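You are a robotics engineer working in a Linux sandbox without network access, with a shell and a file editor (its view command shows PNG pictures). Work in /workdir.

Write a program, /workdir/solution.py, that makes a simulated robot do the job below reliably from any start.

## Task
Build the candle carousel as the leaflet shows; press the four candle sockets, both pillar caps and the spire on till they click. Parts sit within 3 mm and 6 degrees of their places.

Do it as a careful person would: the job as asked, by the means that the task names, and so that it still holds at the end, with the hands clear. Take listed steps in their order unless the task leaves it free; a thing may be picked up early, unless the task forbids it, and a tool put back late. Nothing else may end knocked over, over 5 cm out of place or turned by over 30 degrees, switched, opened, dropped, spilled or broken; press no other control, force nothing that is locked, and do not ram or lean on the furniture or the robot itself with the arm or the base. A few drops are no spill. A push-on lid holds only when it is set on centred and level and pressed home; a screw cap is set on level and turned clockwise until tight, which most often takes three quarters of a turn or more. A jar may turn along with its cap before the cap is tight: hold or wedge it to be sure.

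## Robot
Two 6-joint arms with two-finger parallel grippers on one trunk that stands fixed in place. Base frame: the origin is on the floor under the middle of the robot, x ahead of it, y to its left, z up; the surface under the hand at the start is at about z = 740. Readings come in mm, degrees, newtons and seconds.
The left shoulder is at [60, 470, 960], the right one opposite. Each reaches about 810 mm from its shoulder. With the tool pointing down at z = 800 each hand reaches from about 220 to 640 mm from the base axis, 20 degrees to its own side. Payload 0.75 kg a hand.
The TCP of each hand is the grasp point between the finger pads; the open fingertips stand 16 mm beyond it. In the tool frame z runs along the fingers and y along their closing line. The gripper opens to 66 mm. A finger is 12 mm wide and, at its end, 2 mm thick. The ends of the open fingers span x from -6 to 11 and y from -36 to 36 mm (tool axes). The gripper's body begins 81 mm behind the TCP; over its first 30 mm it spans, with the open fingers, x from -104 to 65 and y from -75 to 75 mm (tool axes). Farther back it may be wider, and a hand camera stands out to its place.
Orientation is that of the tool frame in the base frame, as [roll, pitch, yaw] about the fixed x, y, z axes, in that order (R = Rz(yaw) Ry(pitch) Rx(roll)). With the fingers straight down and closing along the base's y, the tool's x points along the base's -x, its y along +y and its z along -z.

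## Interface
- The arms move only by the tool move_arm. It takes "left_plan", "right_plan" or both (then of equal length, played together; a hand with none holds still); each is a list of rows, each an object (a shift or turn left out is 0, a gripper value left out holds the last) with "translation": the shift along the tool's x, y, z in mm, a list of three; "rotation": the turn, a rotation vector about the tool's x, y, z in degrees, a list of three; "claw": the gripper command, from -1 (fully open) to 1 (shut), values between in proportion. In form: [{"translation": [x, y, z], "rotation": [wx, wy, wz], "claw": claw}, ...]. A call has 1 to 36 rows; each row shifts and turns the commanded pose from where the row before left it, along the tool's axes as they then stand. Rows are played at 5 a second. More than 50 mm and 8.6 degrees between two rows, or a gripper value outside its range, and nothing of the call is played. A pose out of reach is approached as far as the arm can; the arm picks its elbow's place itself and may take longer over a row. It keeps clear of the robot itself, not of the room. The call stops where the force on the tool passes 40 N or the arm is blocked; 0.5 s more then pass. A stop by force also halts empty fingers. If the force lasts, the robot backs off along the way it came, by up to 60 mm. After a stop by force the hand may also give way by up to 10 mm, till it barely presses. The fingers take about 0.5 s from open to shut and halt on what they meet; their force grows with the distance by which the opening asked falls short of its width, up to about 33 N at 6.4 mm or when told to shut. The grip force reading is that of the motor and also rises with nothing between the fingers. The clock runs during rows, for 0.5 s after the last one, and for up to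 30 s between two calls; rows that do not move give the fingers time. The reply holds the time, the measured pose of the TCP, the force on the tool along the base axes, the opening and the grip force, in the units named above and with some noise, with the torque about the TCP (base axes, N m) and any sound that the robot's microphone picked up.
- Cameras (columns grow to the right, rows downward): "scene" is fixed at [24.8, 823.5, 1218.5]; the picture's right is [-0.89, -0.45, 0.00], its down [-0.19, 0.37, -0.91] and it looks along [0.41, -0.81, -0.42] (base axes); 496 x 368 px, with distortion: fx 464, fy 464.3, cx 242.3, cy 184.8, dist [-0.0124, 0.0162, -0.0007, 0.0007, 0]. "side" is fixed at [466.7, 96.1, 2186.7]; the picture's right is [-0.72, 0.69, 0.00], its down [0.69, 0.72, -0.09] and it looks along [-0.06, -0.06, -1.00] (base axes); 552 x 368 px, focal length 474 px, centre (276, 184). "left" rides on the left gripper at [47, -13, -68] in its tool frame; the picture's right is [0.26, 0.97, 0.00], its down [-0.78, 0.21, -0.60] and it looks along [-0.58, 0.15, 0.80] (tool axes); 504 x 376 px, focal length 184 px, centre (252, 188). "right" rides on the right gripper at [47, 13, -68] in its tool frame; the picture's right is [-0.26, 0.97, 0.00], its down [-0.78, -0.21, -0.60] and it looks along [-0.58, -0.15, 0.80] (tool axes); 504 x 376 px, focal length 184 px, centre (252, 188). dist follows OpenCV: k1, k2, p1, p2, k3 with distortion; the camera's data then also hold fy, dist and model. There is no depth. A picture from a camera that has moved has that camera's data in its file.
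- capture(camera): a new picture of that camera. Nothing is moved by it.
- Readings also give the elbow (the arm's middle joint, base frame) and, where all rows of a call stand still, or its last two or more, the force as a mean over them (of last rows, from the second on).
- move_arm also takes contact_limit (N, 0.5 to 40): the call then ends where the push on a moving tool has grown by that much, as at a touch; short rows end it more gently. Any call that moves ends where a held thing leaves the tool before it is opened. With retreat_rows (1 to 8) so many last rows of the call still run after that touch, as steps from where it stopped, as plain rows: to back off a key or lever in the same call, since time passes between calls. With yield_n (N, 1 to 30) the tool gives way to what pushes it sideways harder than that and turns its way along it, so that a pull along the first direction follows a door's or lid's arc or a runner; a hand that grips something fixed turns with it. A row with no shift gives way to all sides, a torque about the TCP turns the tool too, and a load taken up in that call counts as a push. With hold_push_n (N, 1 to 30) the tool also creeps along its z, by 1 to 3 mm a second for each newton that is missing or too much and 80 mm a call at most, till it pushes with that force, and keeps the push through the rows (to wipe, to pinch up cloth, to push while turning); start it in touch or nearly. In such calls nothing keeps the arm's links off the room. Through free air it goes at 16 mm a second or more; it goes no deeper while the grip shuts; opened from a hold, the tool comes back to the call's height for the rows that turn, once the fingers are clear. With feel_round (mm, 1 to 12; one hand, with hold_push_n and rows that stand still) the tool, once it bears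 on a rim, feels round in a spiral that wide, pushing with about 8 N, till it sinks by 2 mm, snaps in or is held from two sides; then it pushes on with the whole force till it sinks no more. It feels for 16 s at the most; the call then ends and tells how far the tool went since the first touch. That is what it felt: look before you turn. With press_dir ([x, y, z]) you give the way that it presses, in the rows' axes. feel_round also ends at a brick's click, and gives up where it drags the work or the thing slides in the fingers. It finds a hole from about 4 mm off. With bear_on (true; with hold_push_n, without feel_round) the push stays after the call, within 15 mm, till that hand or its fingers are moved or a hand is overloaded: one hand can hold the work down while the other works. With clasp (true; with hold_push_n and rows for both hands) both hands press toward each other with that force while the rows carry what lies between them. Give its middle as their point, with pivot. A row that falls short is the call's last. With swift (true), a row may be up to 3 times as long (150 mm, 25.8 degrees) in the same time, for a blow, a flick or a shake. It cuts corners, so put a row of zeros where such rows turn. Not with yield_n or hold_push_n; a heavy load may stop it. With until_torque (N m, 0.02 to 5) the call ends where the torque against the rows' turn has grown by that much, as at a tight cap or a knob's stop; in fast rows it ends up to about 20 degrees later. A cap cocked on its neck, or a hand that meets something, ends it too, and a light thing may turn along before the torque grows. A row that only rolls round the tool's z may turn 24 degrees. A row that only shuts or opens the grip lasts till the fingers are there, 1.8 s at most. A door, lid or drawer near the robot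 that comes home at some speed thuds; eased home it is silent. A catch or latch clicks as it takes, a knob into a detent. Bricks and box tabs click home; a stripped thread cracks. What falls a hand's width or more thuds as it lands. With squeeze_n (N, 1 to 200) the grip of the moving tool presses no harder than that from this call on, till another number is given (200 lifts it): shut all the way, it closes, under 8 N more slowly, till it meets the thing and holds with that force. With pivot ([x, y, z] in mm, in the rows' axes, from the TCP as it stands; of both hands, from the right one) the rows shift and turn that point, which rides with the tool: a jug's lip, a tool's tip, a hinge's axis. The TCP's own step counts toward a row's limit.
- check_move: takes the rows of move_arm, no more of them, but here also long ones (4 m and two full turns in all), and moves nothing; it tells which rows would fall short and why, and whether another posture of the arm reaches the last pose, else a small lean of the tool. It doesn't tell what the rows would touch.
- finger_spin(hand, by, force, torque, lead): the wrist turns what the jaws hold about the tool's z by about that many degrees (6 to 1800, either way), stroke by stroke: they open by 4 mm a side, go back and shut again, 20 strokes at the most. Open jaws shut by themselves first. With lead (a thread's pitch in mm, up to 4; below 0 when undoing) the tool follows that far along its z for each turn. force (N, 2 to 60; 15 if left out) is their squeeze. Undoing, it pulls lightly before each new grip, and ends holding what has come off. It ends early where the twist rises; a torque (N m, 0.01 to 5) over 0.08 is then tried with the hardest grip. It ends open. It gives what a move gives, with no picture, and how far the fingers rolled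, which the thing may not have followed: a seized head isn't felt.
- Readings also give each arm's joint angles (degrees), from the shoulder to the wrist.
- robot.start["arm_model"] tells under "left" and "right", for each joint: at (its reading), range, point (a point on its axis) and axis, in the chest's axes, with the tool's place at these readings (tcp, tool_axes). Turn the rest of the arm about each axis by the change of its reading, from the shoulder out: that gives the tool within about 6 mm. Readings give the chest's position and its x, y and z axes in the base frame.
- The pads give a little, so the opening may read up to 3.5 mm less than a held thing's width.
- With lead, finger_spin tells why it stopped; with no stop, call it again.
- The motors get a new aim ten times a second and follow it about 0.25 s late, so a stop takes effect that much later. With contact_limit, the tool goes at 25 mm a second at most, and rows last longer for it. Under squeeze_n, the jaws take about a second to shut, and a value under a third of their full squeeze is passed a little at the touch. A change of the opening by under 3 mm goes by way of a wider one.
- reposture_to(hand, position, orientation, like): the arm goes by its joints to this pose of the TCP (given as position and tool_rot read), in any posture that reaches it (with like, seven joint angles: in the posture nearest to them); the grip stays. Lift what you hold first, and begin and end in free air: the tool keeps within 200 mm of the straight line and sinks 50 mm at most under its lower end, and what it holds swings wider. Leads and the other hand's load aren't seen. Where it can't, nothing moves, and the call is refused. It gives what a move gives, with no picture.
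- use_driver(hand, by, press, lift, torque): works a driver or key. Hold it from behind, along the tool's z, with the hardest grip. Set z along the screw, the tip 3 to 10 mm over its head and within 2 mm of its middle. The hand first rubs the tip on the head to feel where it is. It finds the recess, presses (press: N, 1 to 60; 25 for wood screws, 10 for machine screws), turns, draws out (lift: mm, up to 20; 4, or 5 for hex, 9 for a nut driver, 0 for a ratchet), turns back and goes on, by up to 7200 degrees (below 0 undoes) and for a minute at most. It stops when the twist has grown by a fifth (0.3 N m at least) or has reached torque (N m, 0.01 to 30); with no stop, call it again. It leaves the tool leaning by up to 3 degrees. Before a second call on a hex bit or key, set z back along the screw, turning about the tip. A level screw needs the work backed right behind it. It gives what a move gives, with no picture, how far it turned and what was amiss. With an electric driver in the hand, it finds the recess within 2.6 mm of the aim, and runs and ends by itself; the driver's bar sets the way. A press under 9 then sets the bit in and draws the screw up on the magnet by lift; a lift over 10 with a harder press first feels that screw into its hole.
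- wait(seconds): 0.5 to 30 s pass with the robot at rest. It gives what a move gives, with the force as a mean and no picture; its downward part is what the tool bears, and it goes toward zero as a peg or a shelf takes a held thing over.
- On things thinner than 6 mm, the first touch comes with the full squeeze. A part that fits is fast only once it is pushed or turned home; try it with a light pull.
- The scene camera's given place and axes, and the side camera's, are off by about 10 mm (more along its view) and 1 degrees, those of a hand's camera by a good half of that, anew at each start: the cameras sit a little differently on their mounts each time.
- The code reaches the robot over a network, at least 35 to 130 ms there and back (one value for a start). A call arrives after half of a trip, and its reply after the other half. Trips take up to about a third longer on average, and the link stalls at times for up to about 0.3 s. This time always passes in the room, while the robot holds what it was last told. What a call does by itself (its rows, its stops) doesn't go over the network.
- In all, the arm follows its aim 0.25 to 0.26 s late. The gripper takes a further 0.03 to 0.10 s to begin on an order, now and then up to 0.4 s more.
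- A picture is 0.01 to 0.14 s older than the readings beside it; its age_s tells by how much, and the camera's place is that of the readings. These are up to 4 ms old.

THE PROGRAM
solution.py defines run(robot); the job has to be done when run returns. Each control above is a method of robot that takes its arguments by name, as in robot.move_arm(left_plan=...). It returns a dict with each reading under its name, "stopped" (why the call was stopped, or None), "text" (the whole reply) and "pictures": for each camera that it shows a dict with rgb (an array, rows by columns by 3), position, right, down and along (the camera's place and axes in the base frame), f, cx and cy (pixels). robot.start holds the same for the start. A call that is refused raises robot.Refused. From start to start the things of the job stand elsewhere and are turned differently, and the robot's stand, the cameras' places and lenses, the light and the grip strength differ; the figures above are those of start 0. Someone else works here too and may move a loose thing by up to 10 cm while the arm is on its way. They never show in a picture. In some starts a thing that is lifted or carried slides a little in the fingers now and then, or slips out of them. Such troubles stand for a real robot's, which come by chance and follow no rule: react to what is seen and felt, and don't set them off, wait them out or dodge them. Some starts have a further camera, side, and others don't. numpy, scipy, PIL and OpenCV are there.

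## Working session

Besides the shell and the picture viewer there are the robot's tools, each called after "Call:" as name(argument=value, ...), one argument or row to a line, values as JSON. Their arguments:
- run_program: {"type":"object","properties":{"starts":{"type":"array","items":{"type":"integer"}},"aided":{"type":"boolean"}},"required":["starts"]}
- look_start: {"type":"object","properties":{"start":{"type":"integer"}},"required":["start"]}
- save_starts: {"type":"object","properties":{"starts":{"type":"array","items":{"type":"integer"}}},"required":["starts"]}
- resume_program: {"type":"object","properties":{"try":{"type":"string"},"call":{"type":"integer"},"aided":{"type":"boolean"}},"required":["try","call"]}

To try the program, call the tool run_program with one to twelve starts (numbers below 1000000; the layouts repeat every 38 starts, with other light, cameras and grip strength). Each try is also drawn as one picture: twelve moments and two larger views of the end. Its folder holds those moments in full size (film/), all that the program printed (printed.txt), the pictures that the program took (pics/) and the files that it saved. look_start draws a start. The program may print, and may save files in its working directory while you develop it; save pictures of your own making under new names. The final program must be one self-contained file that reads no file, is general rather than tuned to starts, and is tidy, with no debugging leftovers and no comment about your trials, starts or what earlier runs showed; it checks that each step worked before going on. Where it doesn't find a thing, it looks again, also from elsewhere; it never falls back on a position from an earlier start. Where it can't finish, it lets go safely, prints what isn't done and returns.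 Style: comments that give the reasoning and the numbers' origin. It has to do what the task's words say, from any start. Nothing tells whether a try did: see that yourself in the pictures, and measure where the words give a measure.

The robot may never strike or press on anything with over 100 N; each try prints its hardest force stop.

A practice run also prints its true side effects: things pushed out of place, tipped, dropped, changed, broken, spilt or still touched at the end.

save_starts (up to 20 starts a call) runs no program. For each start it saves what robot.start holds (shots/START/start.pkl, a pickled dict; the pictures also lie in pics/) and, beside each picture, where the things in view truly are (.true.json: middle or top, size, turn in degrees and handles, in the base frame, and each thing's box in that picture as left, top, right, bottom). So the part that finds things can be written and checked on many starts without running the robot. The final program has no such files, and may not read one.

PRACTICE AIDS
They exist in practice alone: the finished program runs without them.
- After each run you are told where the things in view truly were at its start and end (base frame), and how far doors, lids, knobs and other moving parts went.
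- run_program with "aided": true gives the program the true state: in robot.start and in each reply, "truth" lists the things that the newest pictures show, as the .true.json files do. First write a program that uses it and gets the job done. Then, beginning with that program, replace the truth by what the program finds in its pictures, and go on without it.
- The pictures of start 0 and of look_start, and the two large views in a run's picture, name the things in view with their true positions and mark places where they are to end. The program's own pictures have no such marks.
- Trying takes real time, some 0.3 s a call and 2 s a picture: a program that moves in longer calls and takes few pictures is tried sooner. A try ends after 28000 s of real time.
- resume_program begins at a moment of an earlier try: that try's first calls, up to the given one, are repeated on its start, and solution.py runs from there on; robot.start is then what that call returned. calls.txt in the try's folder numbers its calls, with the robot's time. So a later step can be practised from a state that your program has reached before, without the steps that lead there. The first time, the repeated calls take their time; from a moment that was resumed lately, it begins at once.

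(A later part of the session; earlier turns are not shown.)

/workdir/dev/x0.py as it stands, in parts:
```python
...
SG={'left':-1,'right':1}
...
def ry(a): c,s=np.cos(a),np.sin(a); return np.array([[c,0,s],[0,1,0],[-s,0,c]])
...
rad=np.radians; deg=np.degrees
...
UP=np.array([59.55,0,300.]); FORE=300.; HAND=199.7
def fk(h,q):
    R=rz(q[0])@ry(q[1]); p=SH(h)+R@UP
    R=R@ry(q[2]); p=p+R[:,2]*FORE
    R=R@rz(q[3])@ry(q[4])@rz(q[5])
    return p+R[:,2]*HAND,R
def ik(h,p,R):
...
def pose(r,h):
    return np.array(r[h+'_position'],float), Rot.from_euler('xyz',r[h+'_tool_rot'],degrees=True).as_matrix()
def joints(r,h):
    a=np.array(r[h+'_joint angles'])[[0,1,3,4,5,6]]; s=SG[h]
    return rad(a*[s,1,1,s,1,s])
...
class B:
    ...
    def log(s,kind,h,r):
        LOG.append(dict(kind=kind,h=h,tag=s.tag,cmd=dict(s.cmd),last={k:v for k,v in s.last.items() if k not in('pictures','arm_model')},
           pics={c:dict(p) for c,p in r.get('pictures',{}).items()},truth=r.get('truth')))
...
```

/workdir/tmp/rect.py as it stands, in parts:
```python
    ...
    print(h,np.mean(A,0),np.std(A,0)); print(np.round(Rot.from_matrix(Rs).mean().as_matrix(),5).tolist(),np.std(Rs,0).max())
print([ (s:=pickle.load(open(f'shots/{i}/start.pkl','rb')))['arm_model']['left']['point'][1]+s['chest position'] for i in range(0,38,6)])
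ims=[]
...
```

View /workdir/tmp/a.png

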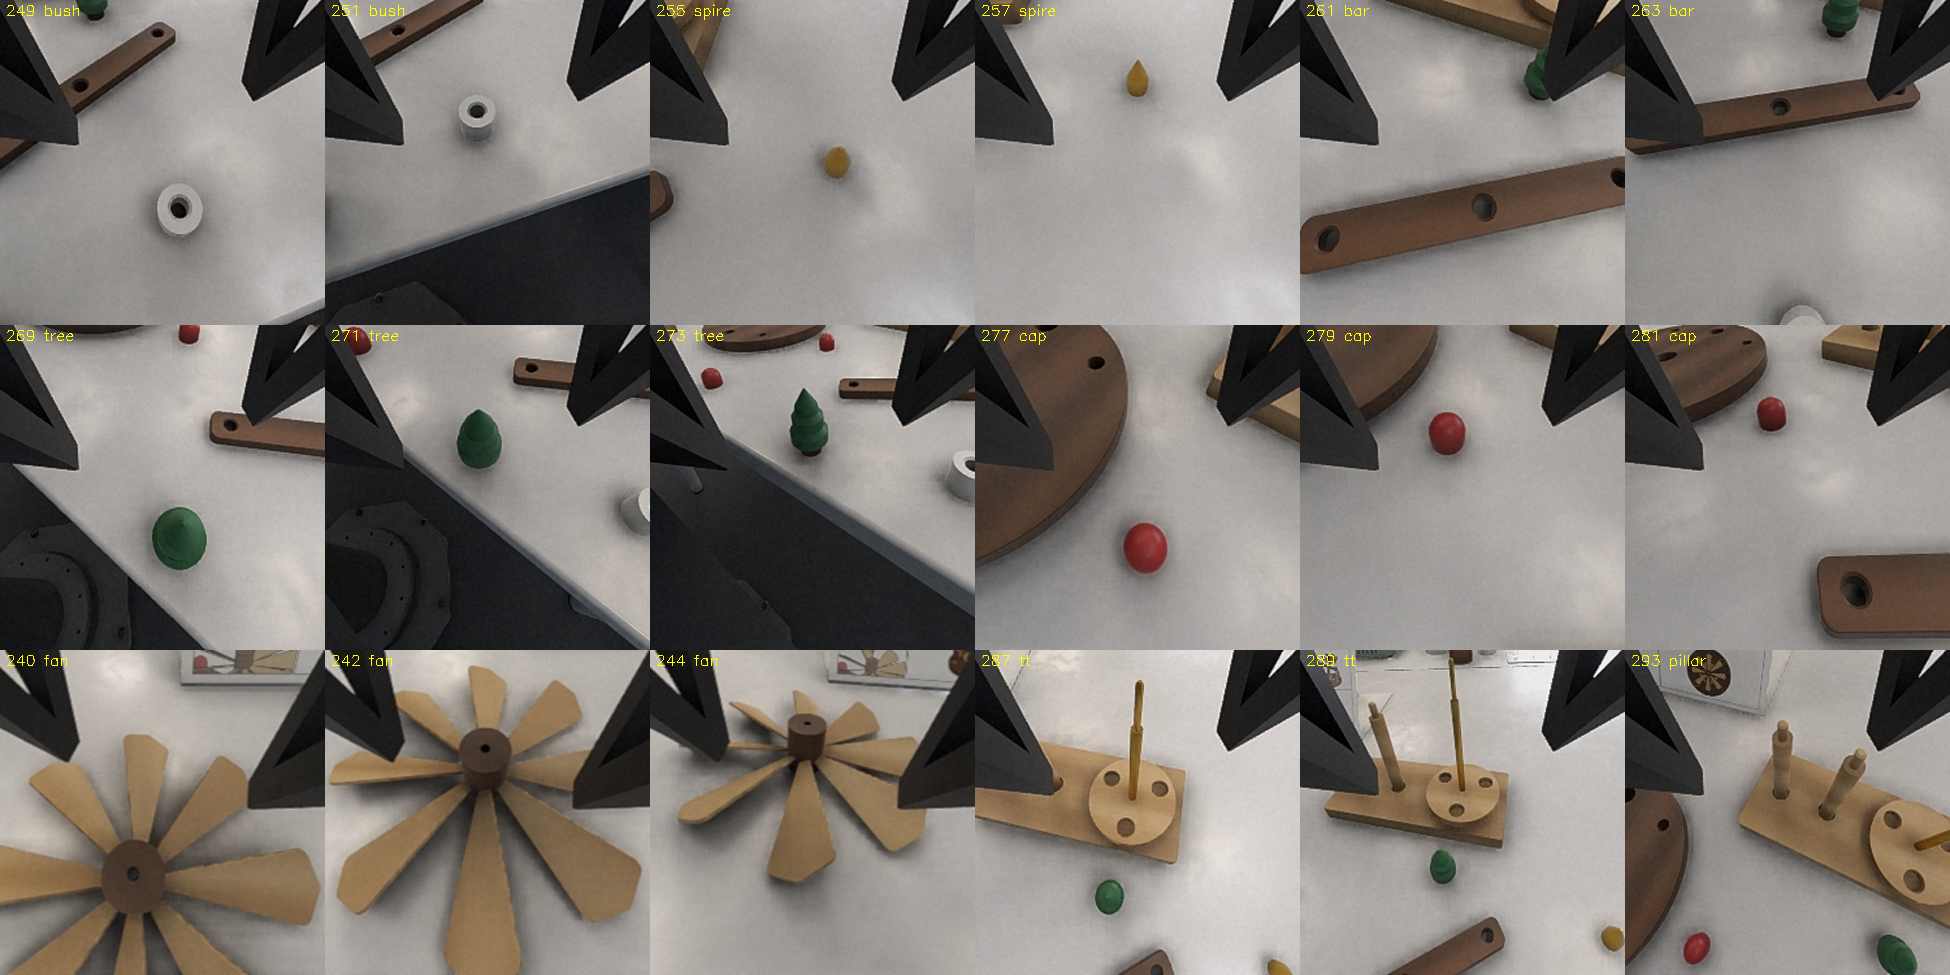

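```bash
cd /workdir && cat > tmp/rd.py <<'E'
import sys; sys.path.insert(0,'dev')
from x0 import *
np.set_printoptions(precision=3,suppress=True,linewidth=160)
for run in ('006_start0','008_start4','008_start15','008_start18'):
  L=pickle.load(open(f'runs/{run}/log.pkl','rb'))
  if run=='006_start0':
    e=L[3]; print({k:v for k,v in e['last'].items() if 'right' not in k and k!='truth' and k!='text'}); print({k:v for k,v in e['pics']['left'].items() if k!='rgb'})
  for h in('left','right'):
    D=[];E=[]
    for e in L:
        if e['kind']=='cap' and e['h']==h:
            p,R=pose(e['last'],h); p2,R2=fk(h,joints(e['last'],h))
            D.append(np.r_[p-p2,deg(Rot.from_matrix(R@R2.T).as_rotvec())])
            c=e['pics'][h]; E.append(np.array(c['position'])-(p2+R2@[47.6,12.65*SG[h],-67.85]))
    print(run,h,np.mean(D,0),np.std(D,0),'cam',np.mean(E,0),np.std(E,0))
E
python3 tmp/rd.py; cat tmp/fit0.py | head -80
```

```text
{'stopped': None, 'clock': 7.0, 'left_position': [475.6, 162.2, 996.5], 'left_tool_rot': [-175.7, 21.2, 79.0], 'left_force': [-5.9, 3.4, -2.1], 'left_torque': [0.02, -0.1, 0.05], 'left_grip_width': 65.9, 'left_grip_force': 0.1, 'left_joint angles': [28.4, 30.8, 0.0, 60.1, 21.5, 87.0, -74.2], 'left_elbow': [240.0, 372.9, 1187.0], "left joints allow a turn about the tool's z of": [100.0, -250.0], 'chest position': [-0.0, -0.2, 960.2], 'chest axes': [[1.0, 0.0, 0.0], [0.0, 1.0, 0.0], [0.0, 0.0, 1.0]]}
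{'position': array([ 481. ,  231.4, 1043.3]), 'right': array([ 0.987,  0.023, -0.16 ]), 'down': array([ 0.146, -0.55 ,  0.822]), 'along': array([-0.069, -0.835, -0.546]), 'f': 184.5, 'cx': 252.0, 'cy': 188.0, 'age_s': 0.024}
006_start0 left [ 0.069 -0.013  0.037 -0.027 -0.027  0.046] [0.237 0.275 0.318 0.054 0.064 0.048] cam [-0.82   0.247 -0.006] [0.312 0.319 0.389]
006_start0 right [ 0.114  0.002  0.011  0.024 -0.026 -0.061] [0.252 0.223 0.307 0.053 0.061 0.052] cam [0.126 0.897 0.037] [0.309 0.339 0.343]
008_start4 left [ 0.053  0.034 -0.056 -0.012 -0.008  0.051] [0.252 0.274 0.272 0.038 0.06  0.051] cam [ 0.713  0.384 -0.086] [0.294 0.257 0.273]
008_start4 right [-0.032  0.017 -0.091  0.022 -0.002 -0.057] [0.254 0.273 0.347 0.056 0.059 0.053] cam [ 0.541 -0.309 -0.003] [0.25  0.295 0.346]
008_start15 left [ 0.036 -0.034 -0.107 -0.017 -0.011  0.042] [0.203 0.285 0.321 0.043 0.068 0.044] cam [-0.63   0.322 -0.112] [0.313 0.278 0.327]
008_start15 right [ 0.041  0.014 -0.075  0.02  -0.026 -0.041] [0.303 0.218 0.345 0.049 0.064 0.063] cam [0.237 0.8   0.101] [0.394 0.284 0.463]
008_start18 left [ 0.009 -0.125 -0.038 -0.015 -0.018  0.047] [0.24  0.245 0.284 0.049 0.077 0.048] cam [ 0.584  0.763 -0.18 ] [0.272 0.303 0.285]
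008_start18 right [-0.052  0.069 -0.013  0.037 -0.01  -0.029] [0.316 0.233 0.327 0.059 0.056 0.049] cam [ 0.914 -0.103  0.138] [0.243 0.293 0.286]
import sys; sys.path.insert(0,'dev')
from x0 import *
import cv2
from scipy.optimize import least_squares
from scipy.ndimage import map_coordinates, gaussian_filter, gaussian_filter1d
np.set_printoptions(precision=3,suppress=True,linewidth=200)
def campose(c): 
    C=np.array([c['right'],c['down'],c['along']]).T
    return np.array(c['position'],float),Rot.from_matrix(C).as_matrix()
def proj(P,p,C,k=(184.5,251.5,187.5,0)):
    Q=(P-p)@C; x=Q[:,:2]/Q[:,2:]
    return x*(1+k[3]*(x*x).sum(1,keepdims=True))*k[0]+k[1:3]
G0=np.array([81,72.5,6,9,11.])
def circles(g):
    s=g[0]/2**.5
    return np.array([[s,s,0,g[2]],[-s,s,0,g[2]],[s,-s,0,g[2]],[-s,-s,0,g[2]],[g[1],0,0,g[3]],[-g[1],0,0,g[3]],[0,0,0,g[4]],[0,0,0,100],[0,0,-18,100]])
def pts(g,idx,a):
    c=circles(g)[idx]; return c[:,:3]+c[:,3:]*np.c_[np.cos(a),np.sin(a),0*a]
def fitimg(c,mask,B,BR,init=None):
    p,C=campose(c) if init is None else init
    p=BR.T@(p-B); C=BR.T@C
    im=c['rgb'].astype(np.float32).mean(2)
    for W,sm,holes in ((16,1.5,0),(8,1,0),(4,.8,1),(3,.6,1),(2,.6,1)):
        g=gaussian_filter(im,sm)
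        idx=np.r_[np.repeat(np.arange(7),24),np.repeat([7,8],200)]; a=np.r_[np.tile(np.arange(24)*np.pi/12,7),np.tile(np.arange(200)*np.pi/100,2)]
        P=pts(G0,idx,a); face=((p-P)[:,:2]*np.c_[np.cos(a),np.sin(a)]).sum(1)
        ok=np.where(idx==7,face<0,np.where(idx==8,face>0,holes>0))
        idx,a,P=idx[ok],a[ok],P[ok]
        u=proj(P,p,C); t=proj(pts(G0,idx,a+1e-3),p,C)-u; t/=np.linalg.norm(t,axis=1,keepdims=True); n=np.c_[-t[:,1],t[:,0]]
        s=np.arange(-W,W+.01,.25); U=u[:,None]+n[:,None]*s[:,None]
        ok=map_coordinates(mask,[U[...,1],U[...,0]],order=0,cval=1).max(1)==0
        v=map_coordinates(g,[U[...,1],U[...,0]],order=3); d=np.gradient(v,axis=1)
        k=d[:,1:-1].argmax(1)+1; r=np.arange(len(k)); off=s[k]+.25*.5*(d[r,k-1]-d[r,k+1])/(d[r,k-1]-2*d[r,k]+d[r,k+1]-1e-9)
        ok&=(d[r,k]>1)&(k>1)&(k<len(s)-2)
        idx,a,P,n,m=idx[ok],a[ok],P[ok],n[ok],(u+n*off[:,None])[ok]
        f=lambda x:np.r_[((proj(P,p+x[:3],Rot.from_rotvec(x[3:]/200).as_matrix()@C)-m)*n).sum(1),x*(0.01 if holes else .2)]
        r=least_squares(f,np.zeros(6),loss='soft_l1',f_scale=W/8); x=r.x
        p=p+x[:3]; C=Rot.from_rotvec(x[3:]/200).as_matrix()@C
    return dict(p=p,C=C,idx=idx,a=a,n=n,m=m,res=np.median(abs(r.fun[:-6])))
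def fmask(E):
    m=np.median([e['pics'][e['h']]['rgb'].mean(2) for e in E],0); sd=np.percentile([e['pics'][e['h']]['rgb'].mean(2) for e in E],90,axis=0)
    return cv2.dilate((sd<75).astype(np.uint8),np.ones((5,5)))
if __name__=='__main__':
    L=pickle.load(open(sys.argv[1]+'/log.pkl','rb'))
    out={}
    for h in('left','right'):
        E=[e for e in L if e['kind']=='cap' and e['tag']=='cal' and e['h']==h]
        t=[t for t in E[0]['truth'] if t['name']=='carousel base'][0]
        B=np.array(t['centre'])+[0,0,9]; BR=rz(rad(t['yaw']))
        mask=fmask(E); np.save(f'{sys.argv[1]}/mask_{h}.npy',mask)
        A=[];W=[]
        for e in E:
            p,R=pose(e['last'],h); c,C=campose(e['pics'][h]); A.append(R.T@(c-p)); W.append(R.T@C)
        print(np.mean(A,0),np.std(A,0),np.std(W,0).max())
        F=[fitimg(e['pics'][h],mask,B,BR) for e in E]
        print(np.array([f['res'] for f in F]).round(2))
        K=[i for i,f in enumerate(F) if f['res']<.35 and len(f['a'])>150 and (f['idx']<7).sum()>60]; F=[F[i] for i in K]; E=[E[i] for i in K]
        def res(x):
            o=[]
            for i,f in enumerate(F):
                y=x[13+6*i:19+6*i]
                P=pts(x[:5],f['idx'],f['a']); P[:,2]+=x[12]*(f['idx']==7)
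                o.append(((proj(P,f['p']+y[:3],Rot.from_rotvec(y[3:]/200).as_matrix()@f['C'],x[5:9])-f['m'])*f['n']).sum(1)+np.where(f['idx']<7,x[9],np.where(f['idx']==7,x[10],x[11])))
            return np.concatenate(o)
        from scipy.sparse import lil_matrix
        S=lil_matrix((sum(len(f['a']) for f in F),13+6*len(F))); S[:,:13]=1; k=0
        for i,f in enumerate(F): S[k:k+len(f['a']),13+6*i:19+6*i]=1; k+=len(f['a'])
        from scipy.optimize._numdiff import approx_derivative
        x=np.r_[G0,184.5,251.5,187.5,0,0,0,0,0,np.zeros(6*len(F))]
        for it in range(8):
            r=res(x); J=approx_derivative(res,x,sparsity=S); w=1/(1+(r/.4)**2)
            Jw=J.multiply(w[:,None]).tocsr(); H=(Jw.T@J).toarray()+np.diag((np.arange(len(x))>=5)*(np.arange(len(x))<9)*float(sys.argv[2])+1e-6); x=x-np.linalg.solve(H,Jw.T@r)
        print(h,x[:13],np.median(abs(r))); print(.2*np.sqrt(np.diag(np.linalg.inv(H)))[:19])
        out[h]=[dict(e=e,p=B+BR@(f['p']+x[13+6*i:16+6*i]),C=BR@Rot.from_rotvec(x[16+6*i:19+6*i]/200).as_matrix()@f['C']) for i,(e,f) in enumerate(zip(E,F))]
    pickle.dump(out,open(sys.argv[1]+'/cal.pkl','wb'))
```

```bash
cd /workdir && cat > tmp/lag.py <<'E'
import sys; sys.path.insert(0,'dev')
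from x0 import *
import cv2
runs=('006_start0','008_start4','008_start15','008_start18','008_start20','008_start23')
W=300
img=np.full((len(runs)*200,6*W,3),255,np.uint8)
for r,run in enumerate(runs):
  L=pickle.load(open(f'runs/{run}/log.pkl','rb'))
  for h in('left','right'):
    prev=None
    for e in L:
        if e['kind']=='go' and e['h']==h and e['tag']!='fing':
            q=joints(e['last'],h); c=ik(h,*e['cmd'][h])
            if prev is not None:
                lag=deg(q-c); d=c-prev
                u=(ry(q[1])@UP)[0]/300; f=np.sin(q[1]+q[2])
                for j in range(6):
                    x=[u,u,f,f,f,f][j]
                    cv2.circle(img,(int(j*W+20+x*250),int(r*200+140-lag[j]*45)),2 if h=='left' else 3,(0,0,255) if d[j]>0 else (255,0,0),-1 if h=='left' else 1)
            prev=c
  for k in(-1,0,1,2,3): cv2.line(img,(0,r*200+140-45*k),(6*W,r*200+140-45*k),(0,0,0) if k==0 else (220,220,220))
for j in range(6): cv2.line(img,(j*W+20,0),(j*W+20,2000),(0,150,0))
cv2.imwrite('tmp/a.png',img)
E
python3 tmp/lag.py
```

```text
(no output)
```

View /workdir/tmp/a.png

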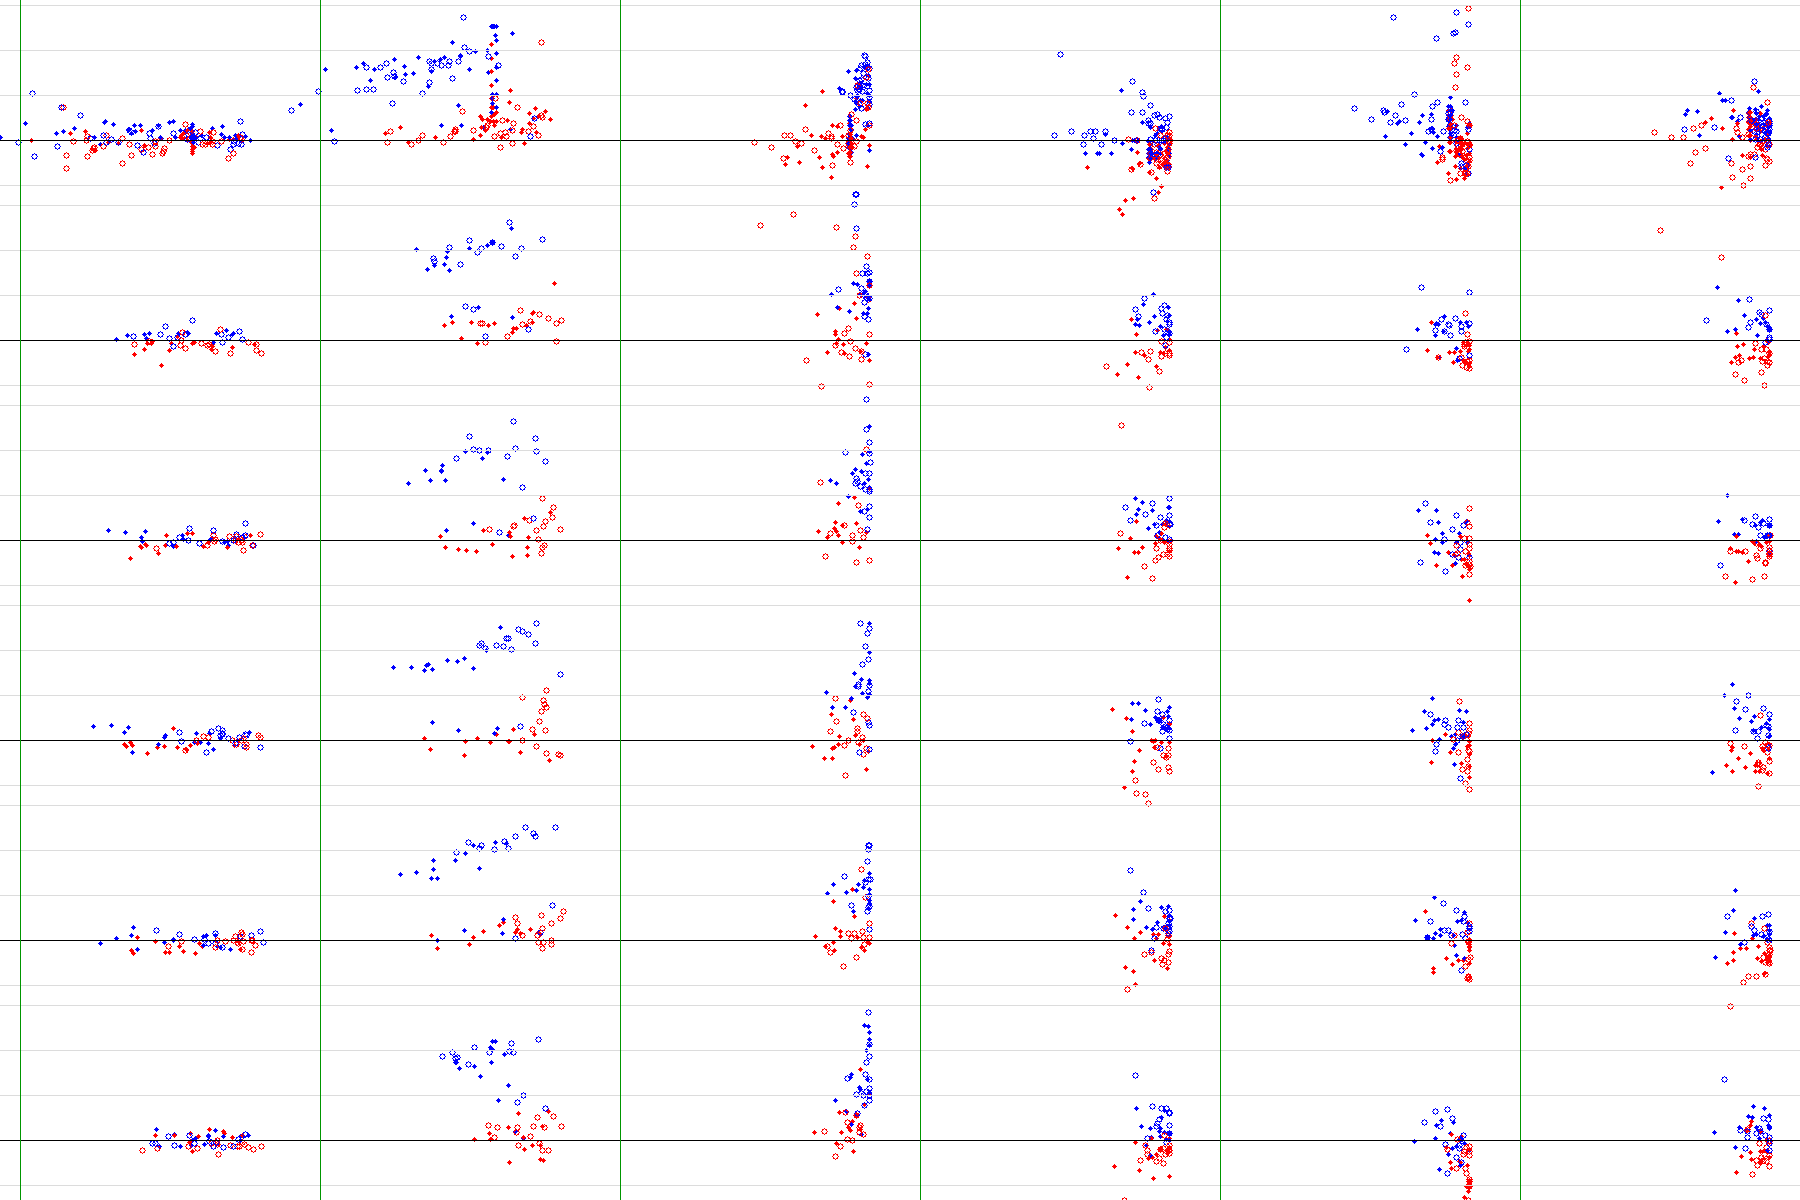

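```bash
cd /workdir && cat > tmp/lag2.py <<'E'
import sys; sys.path.insert(0,'dev')
from x0 import *
np.set_printoptions(precision=2,suppress=True,linewidth=200,formatter={'float':lambda x:'%6.2f'%x})
L=pickle.load(open(f'runs/008_start20/log.pkl','rb'))
for h in('right',):
    prev=None
    for e in L:
        if e['kind'] in('go','rep') and e['h']==h:
            q=joints(e['last'],h); c=ik(h,*e['cmd'][h])
            if prev is not None:
                d=c-prev; u=(ry(q[1])@UP)[0]/300
                m=np.where(d>0,[-.2,.3,0,-.25,-.3,-.25],[.2,1.2+1.4*u,.9,.25,.5,.25])
                p,R=fk(h,q-rad(m))
                print(e['kind'],e['tag'],deg(d).round(),'|',deg(q-c)-m,'|',p-e['cmd'][h][0],deg(Rot.from_matrix(R@e['cmd'][h][1].T).as_rotvec()))
            prev=c
E
python3 tmp/lag2.py; sed -n 1,60p runs/008_start20/solution.py 2>/dev/null | tail -5; ls runs/008_start20; grep -n "go(" solution.py | head
```

```text
go cal [ 38.00  48.00 -42.00  -9.00 -27.00  22.00] | [  0.17   0.00   0.32   0.11  -0.42   0.17] | [ -1.96   1.05  -1.62] [  0.18   0.11   0.05]
go cal [-20.00   2.00 -10.00  36.00  16.00 -128.00] | [ -0.06   0.19  -0.19  -0.25   0.23   0.32] | [  0.74  -0.93  -1.34] [ -0.35   0.15  -0.21]
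go cal [  0.00   1.00   7.00   2.00 -10.00  31.00] | [  0.18   0.07  -0.11  -0.19   0.01   0.51] | [ -0.93   1.05  -0.31] [ -0.14   0.12  -0.20]
go cal [ 12.00 -13.00  23.00 -22.00 -28.00  40.00] | [  0.16  -0.01   0.15   0.46  -0.29  -0.55] | [ -1.89   1.46  -0.29] [  0.20  -0.04   0.40]
go cal [ -0.00  15.00 -12.00   7.00  -1.00  -3.00] | [ -0.37  -0.19   0.50  -0.07  -0.28  -0.31] | [  2.81  -3.57  -0.77] [ -0.16  -0.22  -0.15]
go cal [ -4.00 -11.00   5.00  -0.00  16.00 -18.00] | [ -0.20  -0.16   0.15  -0.21   0.39  -0.04] | [  0.58  -2.81  -0.07] [ -0.40   0.09  -0.00]
go cal [  8.00  20.00 -35.00 -17.00  20.00  21.00] | [  0.17  -0.37   1.20   0.12  -0.54  -0.20] | [ -3.14  -0.59  -2.99] [ -0.22   0.21   0.38]
go cal [-14.00 -17.00  45.00  49.00 -32.00 -55.00] | [ -0.19  -0.05  -0.15  -0.84  -0.44   0.27] | [  4.03  -1.68   0.67] [ -0.27  -0.80  -0.23]
go cal [ -0.00  -8.00  -5.00 -16.00  13.00   5.00] | [ -0.08  -0.06  -0.14  -0.47   0.23   0.61] | [  1.00  -1.26   0.64] [ -0.27   0.06  -0.33]
go cal [  6.00  22.00 -47.00 -19.00  35.00  -0.00] | [  0.12  -0.35   1.19  -0.05  -0.58  -0.26] | [ -1.76  -0.47  -2.99] [ -0.23   0.07   0.26]
go cal [  9.00  -5.00  10.00 -12.00 -11.00  29.00] | [  0.20  -0.04   0.06   0.05  -0.32  -0.08] | [ -1.46   1.91   0.35] [  0.27  -0.13   0.27]
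go cal [-10.00  -9.00  20.00  11.00 -13.00 -24.00] | [ -0.29  -0.23   0.20  -0.29  -0.37   0.28] | [  3.32  -2.09   1.34] [  0.13  -0.39  -0.56]
go cal [ 23.00  13.00 -26.00 -31.00  18.00 125.00] | [  0.14  -0.21   0.44   0.23  -0.09   0.02] | [ -2.37  -0.04  -0.62] [ -0.05   0.26   0.16]
go cal [-32.00  -9.00  24.00  58.00 -14.00 -137.00] | [ -0.28  -2.26   1.56  -0.17  -1.18  -0.13] | [  2.10  -3.85  13.61] [  0.81  -1.55  -0.83]
go cal [ 15.00  10.00 -32.00 -31.00  20.00  16.00] | [  0.37   0.24  -0.27   0.03   0.47   0.20] | [ -3.92   1.51  -1.28] [ -0.33   0.32   0.23]
go cal [  5.00   5.00  12.00 -16.00 -27.00  85.00] | [ -0.07   0.06   0.94   0.39  -0.46  -0.53] | [ -1.65  -1.89  -6.37] [ -0.43   0.47   0.42]
go cal [-14.00  -5.00 -10.00  26.00  26.00 -96.00] | [ -0.12  -2.27   0.44  -0.07  -0.13  -0.24] | [  0.33  -1.83  21.34] [  1.36  -1.50   0.06]
go cal [  6.00 -26.00  50.00  -4.00 -37.00  24.00] | [  0.05   0.13  -0.38   0.03   0.15  -0.56] | [  0.27   1.37   1.02] [  0.02  -0.28   0.56]
go cal [  8.00  32.00 -45.00 -21.00  19.00  49.00] | [  0.19  -0.39   1.10  -0.11  -0.52  -0.14] | [ -2.44  -0.48  -2.03] [ -0.27  -0.02   0.40]
go cal [ -1.00   5.00  -5.00   0.00   1.00  14.00] | [ -0.01   0.17   0.06   0.35   0.26  -0.26] | [ -1.57  -0.70  -2.81] [ -0.31   0.50   0.17]
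go cal [ -0.00 -40.00  56.00   8.00 -31.00 -26.00] | [  0.02  -0.01   0.04  -0.02  -0.39   0.05] | [  0.37   0.87   0.62] [  0.32  -0.18  -0.01]
go cal [-10.00  35.00 -48.00  16.00  40.00 -55.00] | [ -0.09  -0.30   0.84   0.25  -0.56  -0.19] | [ -0.32  -0.77  -1.12] [  0.17   0.12  -0.09]
go cal [  6.00  -0.00  -5.00 -10.00   4.00  53.00] | [  0.18  -1.74  -0.67  -0.05   0.66   0.01] | [ -0.43   2.53  22.16] [  1.39  -1.07   0.24]
go cal [ 13.00 -10.00   7.00 -17.00  -0.00  44.00] | [  0.28  -0.11   0.37   0.22  -0.20  -0.27] | [ -3.46   1.18  -1.06] [ -0.05   0.18   0.58]
go cal [ 12.00   5.00  -3.00 -25.00   2.00  37.00] | [  0.33  -0.49   1.19   0.39  -0.58   0.09] | [ -4.75   0.30  -2.33] [ -0.10   0.44   0.60]
go cal [-28.00  11.00  -8.00  52.00 -11.00 -121.00] | [ -0.26   0.33  -0.15  -0.01  -0.24  -0.05] | [  2.96  -1.22  -2.60] [  0.03  -0.06  -0.28]
go cal [  2.00  -7.00  14.00 -11.00 -14.00  56.00] | [  0.08  -0.01   0.06   0.00  -0.09  -0.13] | [ -0.70   0.59  -0.10] [  0.01  -0.08   0.19]
go cal [  6.00 -14.00  28.00 -14.00 -16.00  14.00] | [  0.16   0.15  -0.60   0.80   0.31  -0.69] | [ -1.87   3.25   1.54] [  0.27   0.30   0.39]
go cal [  2.00  -4.00  10.00 -24.00 -18.00  25.00] | [  0.04   0.02  -0.29   1.30  -0.08  -1.23] | [ -1.02   2.00   1.19] [  0.25   0.24   0.31]
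go cal [  4.00  13.00 -34.00   5.00  39.00  17.00] | [ -0.01  -0.05   0.39   0.51  -0.28  -0.26] | [ -1.56   0.02  -2.42] [ -0.01   0.47   0.25]
go fing [ -8.00 -33.00  31.00  20.00  18.00  -9.00] | [ -0.24  -0.02  -0.27   0.46   0.07  -0.29] | [  0.69   0.36   1.44] [  0.39   0.27  -0.02]
go fing [-34.00 -28.00  28.00   9.00   5.00 -35.00] | [ -0.16  -0.05   0.01   0.15   0.22  -0.31] | [ -0.68  -0.65   0.20] [  0.06   0.23   0.13]
go fing [-25.00  25.00 -24.00  -0.00   9.00 -25.00] | [ -0.15  -0.04  -0.17  -0.12   0.11  -0.31] | [  0.25  -1.44   1.11] [ -0.06  -0.09   0.17]
go fing [  0.00   0.00   0.00   0.00   0.00   0.00] | [ -0.15  -1.44  -0.27  -0.12  -0.59  -0.41] | [  1.94  -1.48  10.79] [ -0.11  -2.30   0.27]
go fing [  0.00   0.00   0.00   0.00   0.00   0.00] | [ -0.15  -1.15  -0.67  -0.12  -0.09  -0.41] | [  2.08  -1.49  10.92] [ -0.10  -1.90   0.27]
go fing [  0.00   0.00   0.00   0.00   0.00   0.00] | [ -0.15  -1.05  -0.77  -0.12  -0.09  -0.41] | [  2.57  -1.50  10.72] [ -0.10  -1.91   0.27]
go fing [  0.00   0.00   0.00   0.00   0.00   0.00] | [ -0.15  -1.05  -0.77  -0.12  -0.09  -0.41] | [  2.57  -1.50  10.72] [ -0.10  -1.91   0.27]
go fing [  0.00   0.00   0.00   0.00   0.00   0.00] | [ -0.15  -1.05  -0.77  -0.12  -0.09  -0.41] | [  2.57  -1.50  10.72] [ -0.10  -1.91   0.27]
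go fing [  0.00   0.00   0.00   0.00   0.00   0.00] | [ -0.15  -1.05  -0.77  -0.12  -0.09  -0.41] | [  2.57  -1.50  10.72] [ -0.10  -1.91   0.27]
go fing [  0.00   0.00   0.00   0.00   0.00   0.00] | [ -0.15  -1.05  -0.77  -0.12  -0.09  -0.41] | [  2.57  -1.50  10.72] [ -0.10  -1.91   0.27]
go fing [ 25.00 -25.00  24.00   0.00  -9.00  25.00] | [ -0.56   0.34  -0.49   0.75  -0.28  -0.81] | [  3.25   1.07   0.80] [  0.85  -0.10   0.16]
            rows.append(dict(translation=list(map(float,Rc.T@(p-p0)/n)),rotation=list(map(float,w/n))))
            if claw is not None: rows[-1]['claw']=claw
            Rc=Rc@Rot.from_rotvec(w/n,degrees=True).as_matrix()
        s.last=s.r.move_arm(**{h+'_plan':rows+[{}]*still},**kw)
        s.cmd[h]=(p,R)
cal.pkl
calls.txt
film
film.png
log.pkl
mask_left.npy
mask_right.npy
pics
printed.txt
solution.py
48:    def go(s,h,p,R,step=30,claw=None,still=0,**kw):
79:                b.go(h,p+u[:,j]*k*(1,1,2)[j],R); b.cap(h)
82:            b.go(h,p,R@rz(rad(.02*(k%2+1)))); b.cap(h)
85:            b.go(h,p+[0,0,40],R); b.go(h,p,R,step=(20,5)[k//5]); b.cap(h)
```

```bash
mkdir -p /workdir/src && cd /workdir && cat > src/p1_geometry.py <<'E'
# ---------------------------------------------------------------------------
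# Geometry. Poses are 4x4 matrices, lengths are mm, angles are radians unless a
# name says otherwise. Most functions take stacks of poses as well as one.
# ---------------------------------------------------------------------------
DEG = np.pi / 180
UP = np.array([0.0, 0.0, 1.0])
TABLE = 740.0


def norm(v):
    return np.sqrt((np.asarray(v, float) ** 2).sum(-1))


def unit(v):
    return v / np.maximum(norm(v), 1e-9)[..., None]


def wrap(angle, period=2 * np.pi):
    return (angle + period / 2) % period - period / 2


def bearing(v):
    return np.arctan2(v[..., 1], v[..., 0])


def heading(angle):
    return np.stack([np.cos(angle), np.sin(angle), np.zeros_like(angle, float)], -1)


def shift(v):
    v = np.asarray(v, float)
    pose = np.zeros(v.shape[:-1] + (4, 4)) + np.eye(4)
    pose[..., :3, 3] = v
    return pose


def lift(height):
    return shift(np.multiply.outer(height, UP))


def turn(axis, angle):
    """A turn about the x (0), y (1) or z (2) axis."""
    pose = np.zeros(np.shape(angle) + (4, 4)) + np.eye(4)
    i, j = (axis + 1) % 3, (axis + 2) % 3
    pose[..., i, i] = pose[..., j, j] = np.cos(angle)
    pose[..., j, i] = np.sin(angle)
    pose[..., i, j] = -np.sin(angle)
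    return pose


def spin(rotation_vector):
    v = np.asarray(rotation_vector, float)
    pose = np.zeros(v.shape[:-1] + (4, 4)) + np.eye(4)
    matrices = Rotation.from_rotvec(v.reshape(-1, 3)).as_matrix()
    pose[..., :3, :3] = matrices.reshape(v.shape[:-1] + (3, 3))
    return pose


def inverse(pose):
    return np.linalg.inv(pose)


def origin(pose):
    return pose[..., :3, 3]


def carry(pose, points):
    """Points given in a pose's frame, in the frame that the pose is given in."""
    points = np.asarray(points, float)
    if points.ndim == 1:
        return pose[..., :3, :3] @ points + origin(pose)
    return points @ np.swapaxes(pose[..., :3, :3], -1, -2) + origin(pose)[..., None, :]


def nudged(pose, step):
    """The pose shifted by step[:3] and turned about its origin by step[3:], in base axes."""
    step = np.asarray(step, float)
    moved = spin(step[..., 3:]) @ pose
    moved[..., :3, 3] = origin(pose) + step[..., :3]
    return moved


def step_between(start, end):
    """The step for which nudged(start, step) is end."""
    rotation = Rotation.from_matrix(end[:3, :3] @ start[:3, :3].T)
    return np.r_[origin(end) - origin(start), rotation.as_rotvec()]


def lean(pose):
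    return np.arccos(np.clip(pose[..., 2, 2], -1, 1))


def yaw_of(pose):
    return bearing(pose[..., :3, 0])


def standing(position, yaw=0.0):
    return shift(position) @ turn(2, yaw)


def hand_attitude(yaw, tilt):
    """Fingers down, then tilted forward along yaw; the pads stay upright planes."""
    return turn(2, yaw) @ turn(1, np.pi - np.asarray(tilt))


# ---------------------------------------------------------------------------
# Kinematics. The link lengths are those of robot.start["arm_model"].
# ---------------------------------------------------------------------------
SIDES = {"left": 1, "right": -1}
UPPER_ARM = np.array([59.55, 0.0, 300.0])
FOREARM = 300.0
HAND_LENGTH = 199.7
JOINT_AXES = (2, 1, 1, 2, 1, 2)
# Narrower than the joints' ranges: the elbow and the wrist's pitch keep away from
# the stretched positions, where the robot's own tracking of a pose gets poor.
JOINT_LOW = np.array([-150, -50, 33, -125, 16, -165]) * DEG
JOINT_HIGH = np.array([150, 68, 160, 125, 121, 165]) * DEG


def shoulder(side):
    return np.array([60.0, 470.0 * SIDES[side], 960.0])


def joint_frames(side, q):
    """The frames of the six joints and, last, that of the tool."""
    q = np.asarray(q, float)
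    links = (0 * UP, UPPER_ARM, FOREARM * UP, 0 * UP, 0 * UP, HAND_LENGTH * UP)
    pose, frames = shift(shoulder(side)), []
    for j, (axis, link) in enumerate(zip(JOINT_AXES, links)):
        frames.append(pose @ turn(axis, q[..., j]))
        pose = frames[-1] @ shift(link)
    return frames + [pose]


def forward(side, q):
    return joint_frames(side, q)[-1]


def jacobian(side, q, point):
    """How a point that rides with the tool shifts, and the tool turns, with each joint."""
    frames = joint_frames(side, q)
    axes = np.array([frame[:3, axis] for frame, axis in zip(frames, JOINT_AXES)])
    levers = point - np.array([origin(frame) for frame in frames[:6]])
    return np.c_[np.cross(axes, levers), axes].T


def backward(side, pose):
    """Joint angles for a tool pose, elbow up. Out of reach, the elbow comes out stretched."""
    wrist = origin(pose) - HAND_LENGTH * pose[..., :3, 2] - shoulder(side)
    upper, crook = norm(UPPER_ARM), np.arctan2(UPPER_ARM[0], UPPER_ARM[2])
    cosine = (norm(wrist) ** 2 - upper ** 2 - FOREARM ** 2) / (2 * upper * FOREARM)
    bend = np.arccos(np.clip(cosine, -1, 1))
    waist = bearing(wrist)
    pitch = (np.arctan2(norm(wrist[..., :2]), wrist[..., 2]) - crook
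             - np.arctan2(FOREARM * np.sin(bend), upper + FOREARM * np.cos(bend)))
    m = turn(1, -(pitch + bend + crook)) @ turn(2, -waist) @ pose
    return np.stack([waist, pitch, bend + crook, np.arctan2(m[..., 1, 2], m[..., 0, 2]),
                     lean(m), np.arctan2(m[..., 2, 1], -m[..., 2, 0])], -1)


def joint_room(q):
    """How far the tightest joint is from its limit; negative where it is beyond."""
    return np.minimum(q - JOINT_LOW, JOINT_HIGH - q).min(-1)


E
cat > tmp/t.py <<'E'
import numpy as np
from scipy.spatial.transform import Rotation
exec(open('src/p1_geometry.py').read())
np.set_printoptions(precision=1,suppress=True,linewidth=200)
for z in (755,775,800,860,920,980):
  out=[]
  for tilt in (0,15,30,40,50,60,75):
    r=np.arange(250,820,2.)
    T=shift(shoulder('left')*[1,1,0]+np.c_[r,0*r,0*r+z])@hand_attitude(0,tilt*DEG)
    q=backward('left',T); ok=joint_room(q)>0
    assert np.abs(forward('left',q)-T)[ok].max(initial=0)<1e-6
    out.append(f"{tilt}:{r[ok].min():.0f}-{r[ok].max():.0f}" if ok.any() else f"{tilt}:-")
  print(z,out)
E
python3 tmp/t.py
```

```text
755 ['0:250-592', '15:390-644', '30:566-686', '40:662-708', '50:-', '60:-', '75:-']
775 ['0:250-594', '15:360-646', '30:552-692', '40:652-714', '50:726-730', '60:-', '75:-']
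800 ['0:250-592', '15:304-644', '30:528-694', '40:638-720', '50:720-738', '60:-', '75:-']
860 ['0:250-586', '15:250-638', '30:436-690', '40:590-720', '50:694-746', '60:762-766', '75:-']
920 ['0:250-572', '15:250-626', '30:250-678', '40:250-712', '50:650-740', '60:740-764', '75:-']
980 ['0:250-552', '15:250-606', '30:250-662', '40:250-696', '50:250-728', '60:702-754', '75:-']
```

```bash
cd /workdir && sed -i 's/33, -125, 16, -165/33, -160, 16, -165/; s/160, 125, 121, 165/160, 160, 121, 165/' src/p1_geometry.py && cat > src/p0_head.py <<'E'
"""Builds the candle carousel."""
import itertools

import cv2
import numpy as np
from scipy.spatial.transform import Rotation

E
cat > src/p2_arm.py <<'E'
# ---------------------------------------------------------------------------
# One arm. Its readings are off by a fixed angle in each joint, and each joint is
# a soft spring with dry friction, so all aims are worked out joint by joint.
# ---------------------------------------------------------------------------
# Joint springs in N mm per radian. They give the 0.15 N/mm sideways and 0.7 N/mm
# downwards with which the tool yields.
STIFFNESS = np.array([43, 265, 227, 78, 37, 10.4]) * 1000
FULL_OPENING = 66.0
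ROWS_PER_CALL = 36


class Trouble(Exception):
    """A step did not work out; the caller may look again and retry."""


def trailing(q, way):
    """Joint angle minus aim, for joints that last moved the given way (+1 or -1).

    Gravity and load-dependent friction make the shoulder's share grow as it leans out.
    """
    load = max(np.sin(q[1] + 0.2), -0.3)
    rising = [-0.2, 0.4 * load, 0.0, -0.25, -0.3, -0.25]
    falling = [0.2, 1.15 + 1.35 * load, 0.9, 0.25, 0.5, 0.25]
    return np.where(way > 0, rising, falling) * DEG


class Arm:
    def __init__(self, robot, side):
        self.robot, self.side = robot, side
        self.errors = np.zeros(12)  # six joint offsets, then the camera's shift and turn
        self.way = np.ones(6)       # the direction in which each joint last moved
        self.trim = np.zeros(6)     # what trailing() misses here, found in free air
        self.held = None
        self.grip = None            # pose of the held thing in the tool's frame
        self.heard = ""
        self.read(robot.start)
        self.aim = self.reading.copy()
        self.anchor()

    @property
    def q(self):
        return self.reading + self.errors[:6]

    @property
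    def pose(self):
        return forward(self.side, self.q)

    def mirrored(self, angles):
        """The robot counts its three roll joints the other way round on the left."""
        return angles * np.where(np.array(JOINT_AXES) == 2, -SIDES[self.side], 1)

    def read(self, reply):
        """Takes over a reply. The tool's place refines the joint angles, rounded to 0.1 degree."""
        self.reply = reply
        q = self.mirrored(np.delete(reply[self.side + "_joint angles"], 2) * DEG)
        rotation = Rotation.from_euler("xyz", reply[self.side + "_tool_rot"], degrees=True)
        told = shift(reply[self.side + "_position"]) @ spin(rotation.as_rotvec())
        noise = np.r_[[0.08] * 3, [0.06 * DEG] * 3, [0.03 * DEG] * 6]
        slopes = np.r_[jacobian(self.side, q, origin(told)), np.eye(6)]
        misses = np.r_[step_between(forward(self.side, q), told), np.zeros(6)]
        self.reading = q + np.linalg.lstsq(slopes / noise[:, None], misses / noise, rcond=None)[0]
        self.opening = reply[self.side + "_grip_width"]
        self.heard += reply.get("text", "").lower()

    def anchor(self):
        """Rows are relative, so this tells the robot our aim outright: stay where you are."""
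        self.aim = self.reading - (trailing(self.q, self.way) + trailing(self.q, -self.way)) / 2
        pose = forward(self.side, self.aim)
        self.read(self.robot.reposture_to(
            hand=self.side, position=origin(pose).tolist(),
            orientation=Rotation.from_matrix(pose[:3, :3]).as_euler("xyz", degrees=True).tolist(),
            like=np.insert(self.mirrored(self.aim) / DEG, 2, 0).tolist()))

    def play(self, aims, opening=None):
        """Sends joint aims as rows, one each where the rows' size limits allow."""
        rows = []
        for aim in aims:
            stride = step_between(forward(self.side, self.aim), forward(self.side, aim))
            count = int(max(norm(stride[:3]) / 44, norm(stride[3:]) / (7.5 * DEG))) + 1
            poses = forward(self.side, np.linspace(self.aim, aim, count + 1))
            for before, after in zip(poses, poses[1:]):
                step = step_between(np.eye(4), inverse(before) @ after)
                rows.append({"translation": step[:3].tolist(), "rotation": (step[3:] / DEG).tolist()})
            self.aim = aim
        if opening is not None:
            for row, width in zip(rows, np.atleast_1d(opening)):
                row["claw"] = float(np.clip(1 - 2 * width / FULL_OPENING, -1, 1))
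        for first in range(0, len(rows), ROWS_PER_CALL):
            self.read(self.robot.move_arm(**{self.side + "_plan": rows[first:first + ROWS_PER_CALL]}))
            stopped = self.reply["stopped"]
            if stopped:
                self.anchor()
                raise Trouble(f"the {self.side} arm was stopped: {stopped}")

    def follow(self, path, force=None, opening=None):
        """Moves through true joint angles, taking up each joint's slack where it reverses.

        A force (N, at the TCP; one per point of the path) is added by winding up the joints'
        springs, which unlike a deeper aim does not also bend the wrist.
        """
        aims, last = [], self.q
        for i, q in enumerate(path):
            moving = abs(q - last) > 0.04 * DEG
            self.way = np.where(moving, np.sign(q - last), self.way)
            last = np.where(moving, q, last)
            aims.append(q - self.errors[:6] - trailing(q, self.way) - self.trim)
            if force is not None:
                slopes = jacobian(self.side, q, origin(forward(self.side, q)))
                aims[-1] += force[i] @ slopes[:3] / STIFFNESS
        self.play(aims + aims[-1:], opening)

    def retrim(self):
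        self.trim = self.reading - self.aim - trailing(self.q, self.way)

    def line_to(self, goal, stride, start=None):
        """Joint angles along a straight line, about stride mm apart, easing in and out."""
        start = self.pose if start is None else start
        step = step_between(start, goal)
        count = int((norm(step[:3]) + 150 * norm(step[3:])) / stride) + 2
        shares = (1 - np.cos(np.linspace(0, np.pi, count + 1)[1:])) / 2
        return backward(self.side, nudged(start, shares[:, None] * step))

    def set_opening(self, width, rows=1):
        """Moves the fingers alone, spread over so many rows."""
        self.play([self.aim] * (rows + 2), np.linspace(self.opening, width, rows + 1)[1:])

    def settle(self, goal, point=0 * UP, tolerance=0.4, tries=6):
        """Corrects in free air till a point of the tool is level with and over its goal.

        A joint that has to cross its slack answers less surely than one that goes on, so
        of all sets of joints the one with the least expected miss makes each correction.
        """
        weights = np.r_[1, 1, 0.3, [0.5 / DEG] * 3]
        for attempt in range(tries + 1):
            self.retrim()
            miss = step_between(self.pose @ shift(point), goal @ shift(point))
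            TRACE("settle", self.side, attempt, miss[:3], miss[3:] / DEG, self.way, self.trim / DEG)
            if (norm(miss[:2]) < tolerance and abs(miss[2]) < 1.5 + tolerance
                    and norm(miss[3:]) < (0.8 + tolerance) * DEG) or attempt == tries:
                return norm(miss[:2])
            slopes = jacobian(self.side, self.q, carry(self.pose, point)) * weights[:, None]
            slack = abs(trailing(self.q, self.way) - trailing(self.q, -self.way))
            options = []
            for used in itertools.product((0, 1), repeat=6):
                a = slopes * used
                move = np.linalg.solve(a.T @ a + np.eye(6) * (0.15 / DEG) ** 2, a.T @ (miss * weights))
                doubt = 0.25 * slack * (move * self.way < 0) + 0.1 * abs(move)
                cost = norm(a @ move - miss * weights) ** 2 + norm(norm(slopes.T) * doubt) ** 2
                options.append((cost, move))
            move = min(options, key=lambda option: option[0])[1]
            self.way = np.where(move != 0, np.sign(move), self.way)
            self.follow([self.q + move / 2, self.q + move])


E
cat > dev/trace.py <<'E'
import pickle, time
LOG = []
_T = open("trace.txt", "w")
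def _fmt(a):
    if isinstance(a, np.ndarray): return np.array2string(a, precision=2, suppress_small=True, max_line_width=250, floatmode="fixed")
    if isinstance(a, (float, np.floating)): return "%.2f" % a
    return str(a)
def TRACE(*a):
    _T.write(" ".join(_fmt(x) for x in a) + "\n"); _T.flush()

E
cat > tmp/tri.py <<'E'
import pickle,cv2,numpy as np
from scipy.spatial.transform import Rotation
exec(open('src/p1_geometry.py').read())
L=pickle.load(open('runs/006_start0/log.pkl','rb'))
for t in L[3]['truth'][7:]: print(t['name'],t['centre'],t['yaw'],t['foot_top_z'])
W=np.array([[-0.25611,-0.77569,-0.57681],[0.96665,-0.20539,-0.15299],[0.0002,-0.59676,0.80242]])
for i,(x,y),z in((255,(187,162),750),(257,(162,85),748),(277,(170,222),750),(279,(147,110),750)):
    u=503-(130+x/1.3); v=375-(126+y/1.3)
    q=np.delete(L[i]['last']['right_joint angles'],2)*DEG+np.array([0.122,-0.026,0.591,-0.53,-0.914,1.23])*DEG
    T=forward('right',q); c=carry(T,np.array([46.73,15.29,-67.12])); d=T[:3,:3]@spin(np.array([-.52,-.36,.06])*DEG)[:3,:3]@W@[(u-251.5)/184.5,(v-187.5)/184.5,1]
    print(L[i]['tag'],c+d*(z-c[2])/d[2])
E
python3 tmp/tri.py
```

```text
wooden tree [272.0, 48.0, 766.0] -56.0 [740.0, 792.0]
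wooden tree [460.0, -275.0, 766.0] -178.0 [740.0, 792.0]
wooden tree [265.0, -202.0, 766.0] -96.0 [740.0, 792.0]
pillar [567.0, -145.0, 818.0] -98.0 [744.0, 892.0]
pillar [559.0, -199.0, 818.0] -98.0 [744.0, 892.0]
cross bar [378.0, -256.0, 745.0] -62.0 [740.0, 750.0]
carousel fan [538.0, 360.0, 756.0] -136.0 [740.0, 772.0]
candle socket [321.0, 373.0, 763.0] -100.0 [750.0, 776.0]
candle socket [311.0, 318.0, 763.0] -100.0 [750.0, 776.0]
spire [ 417.61133637 -421.77434589  750.        ]
spire [ 417.50875692 -421.42396978  748.        ]
cap [ 415.95479633 -113.82910281  750.        ]
cap [ 414.29438896 -114.87939293  750.        ]
```

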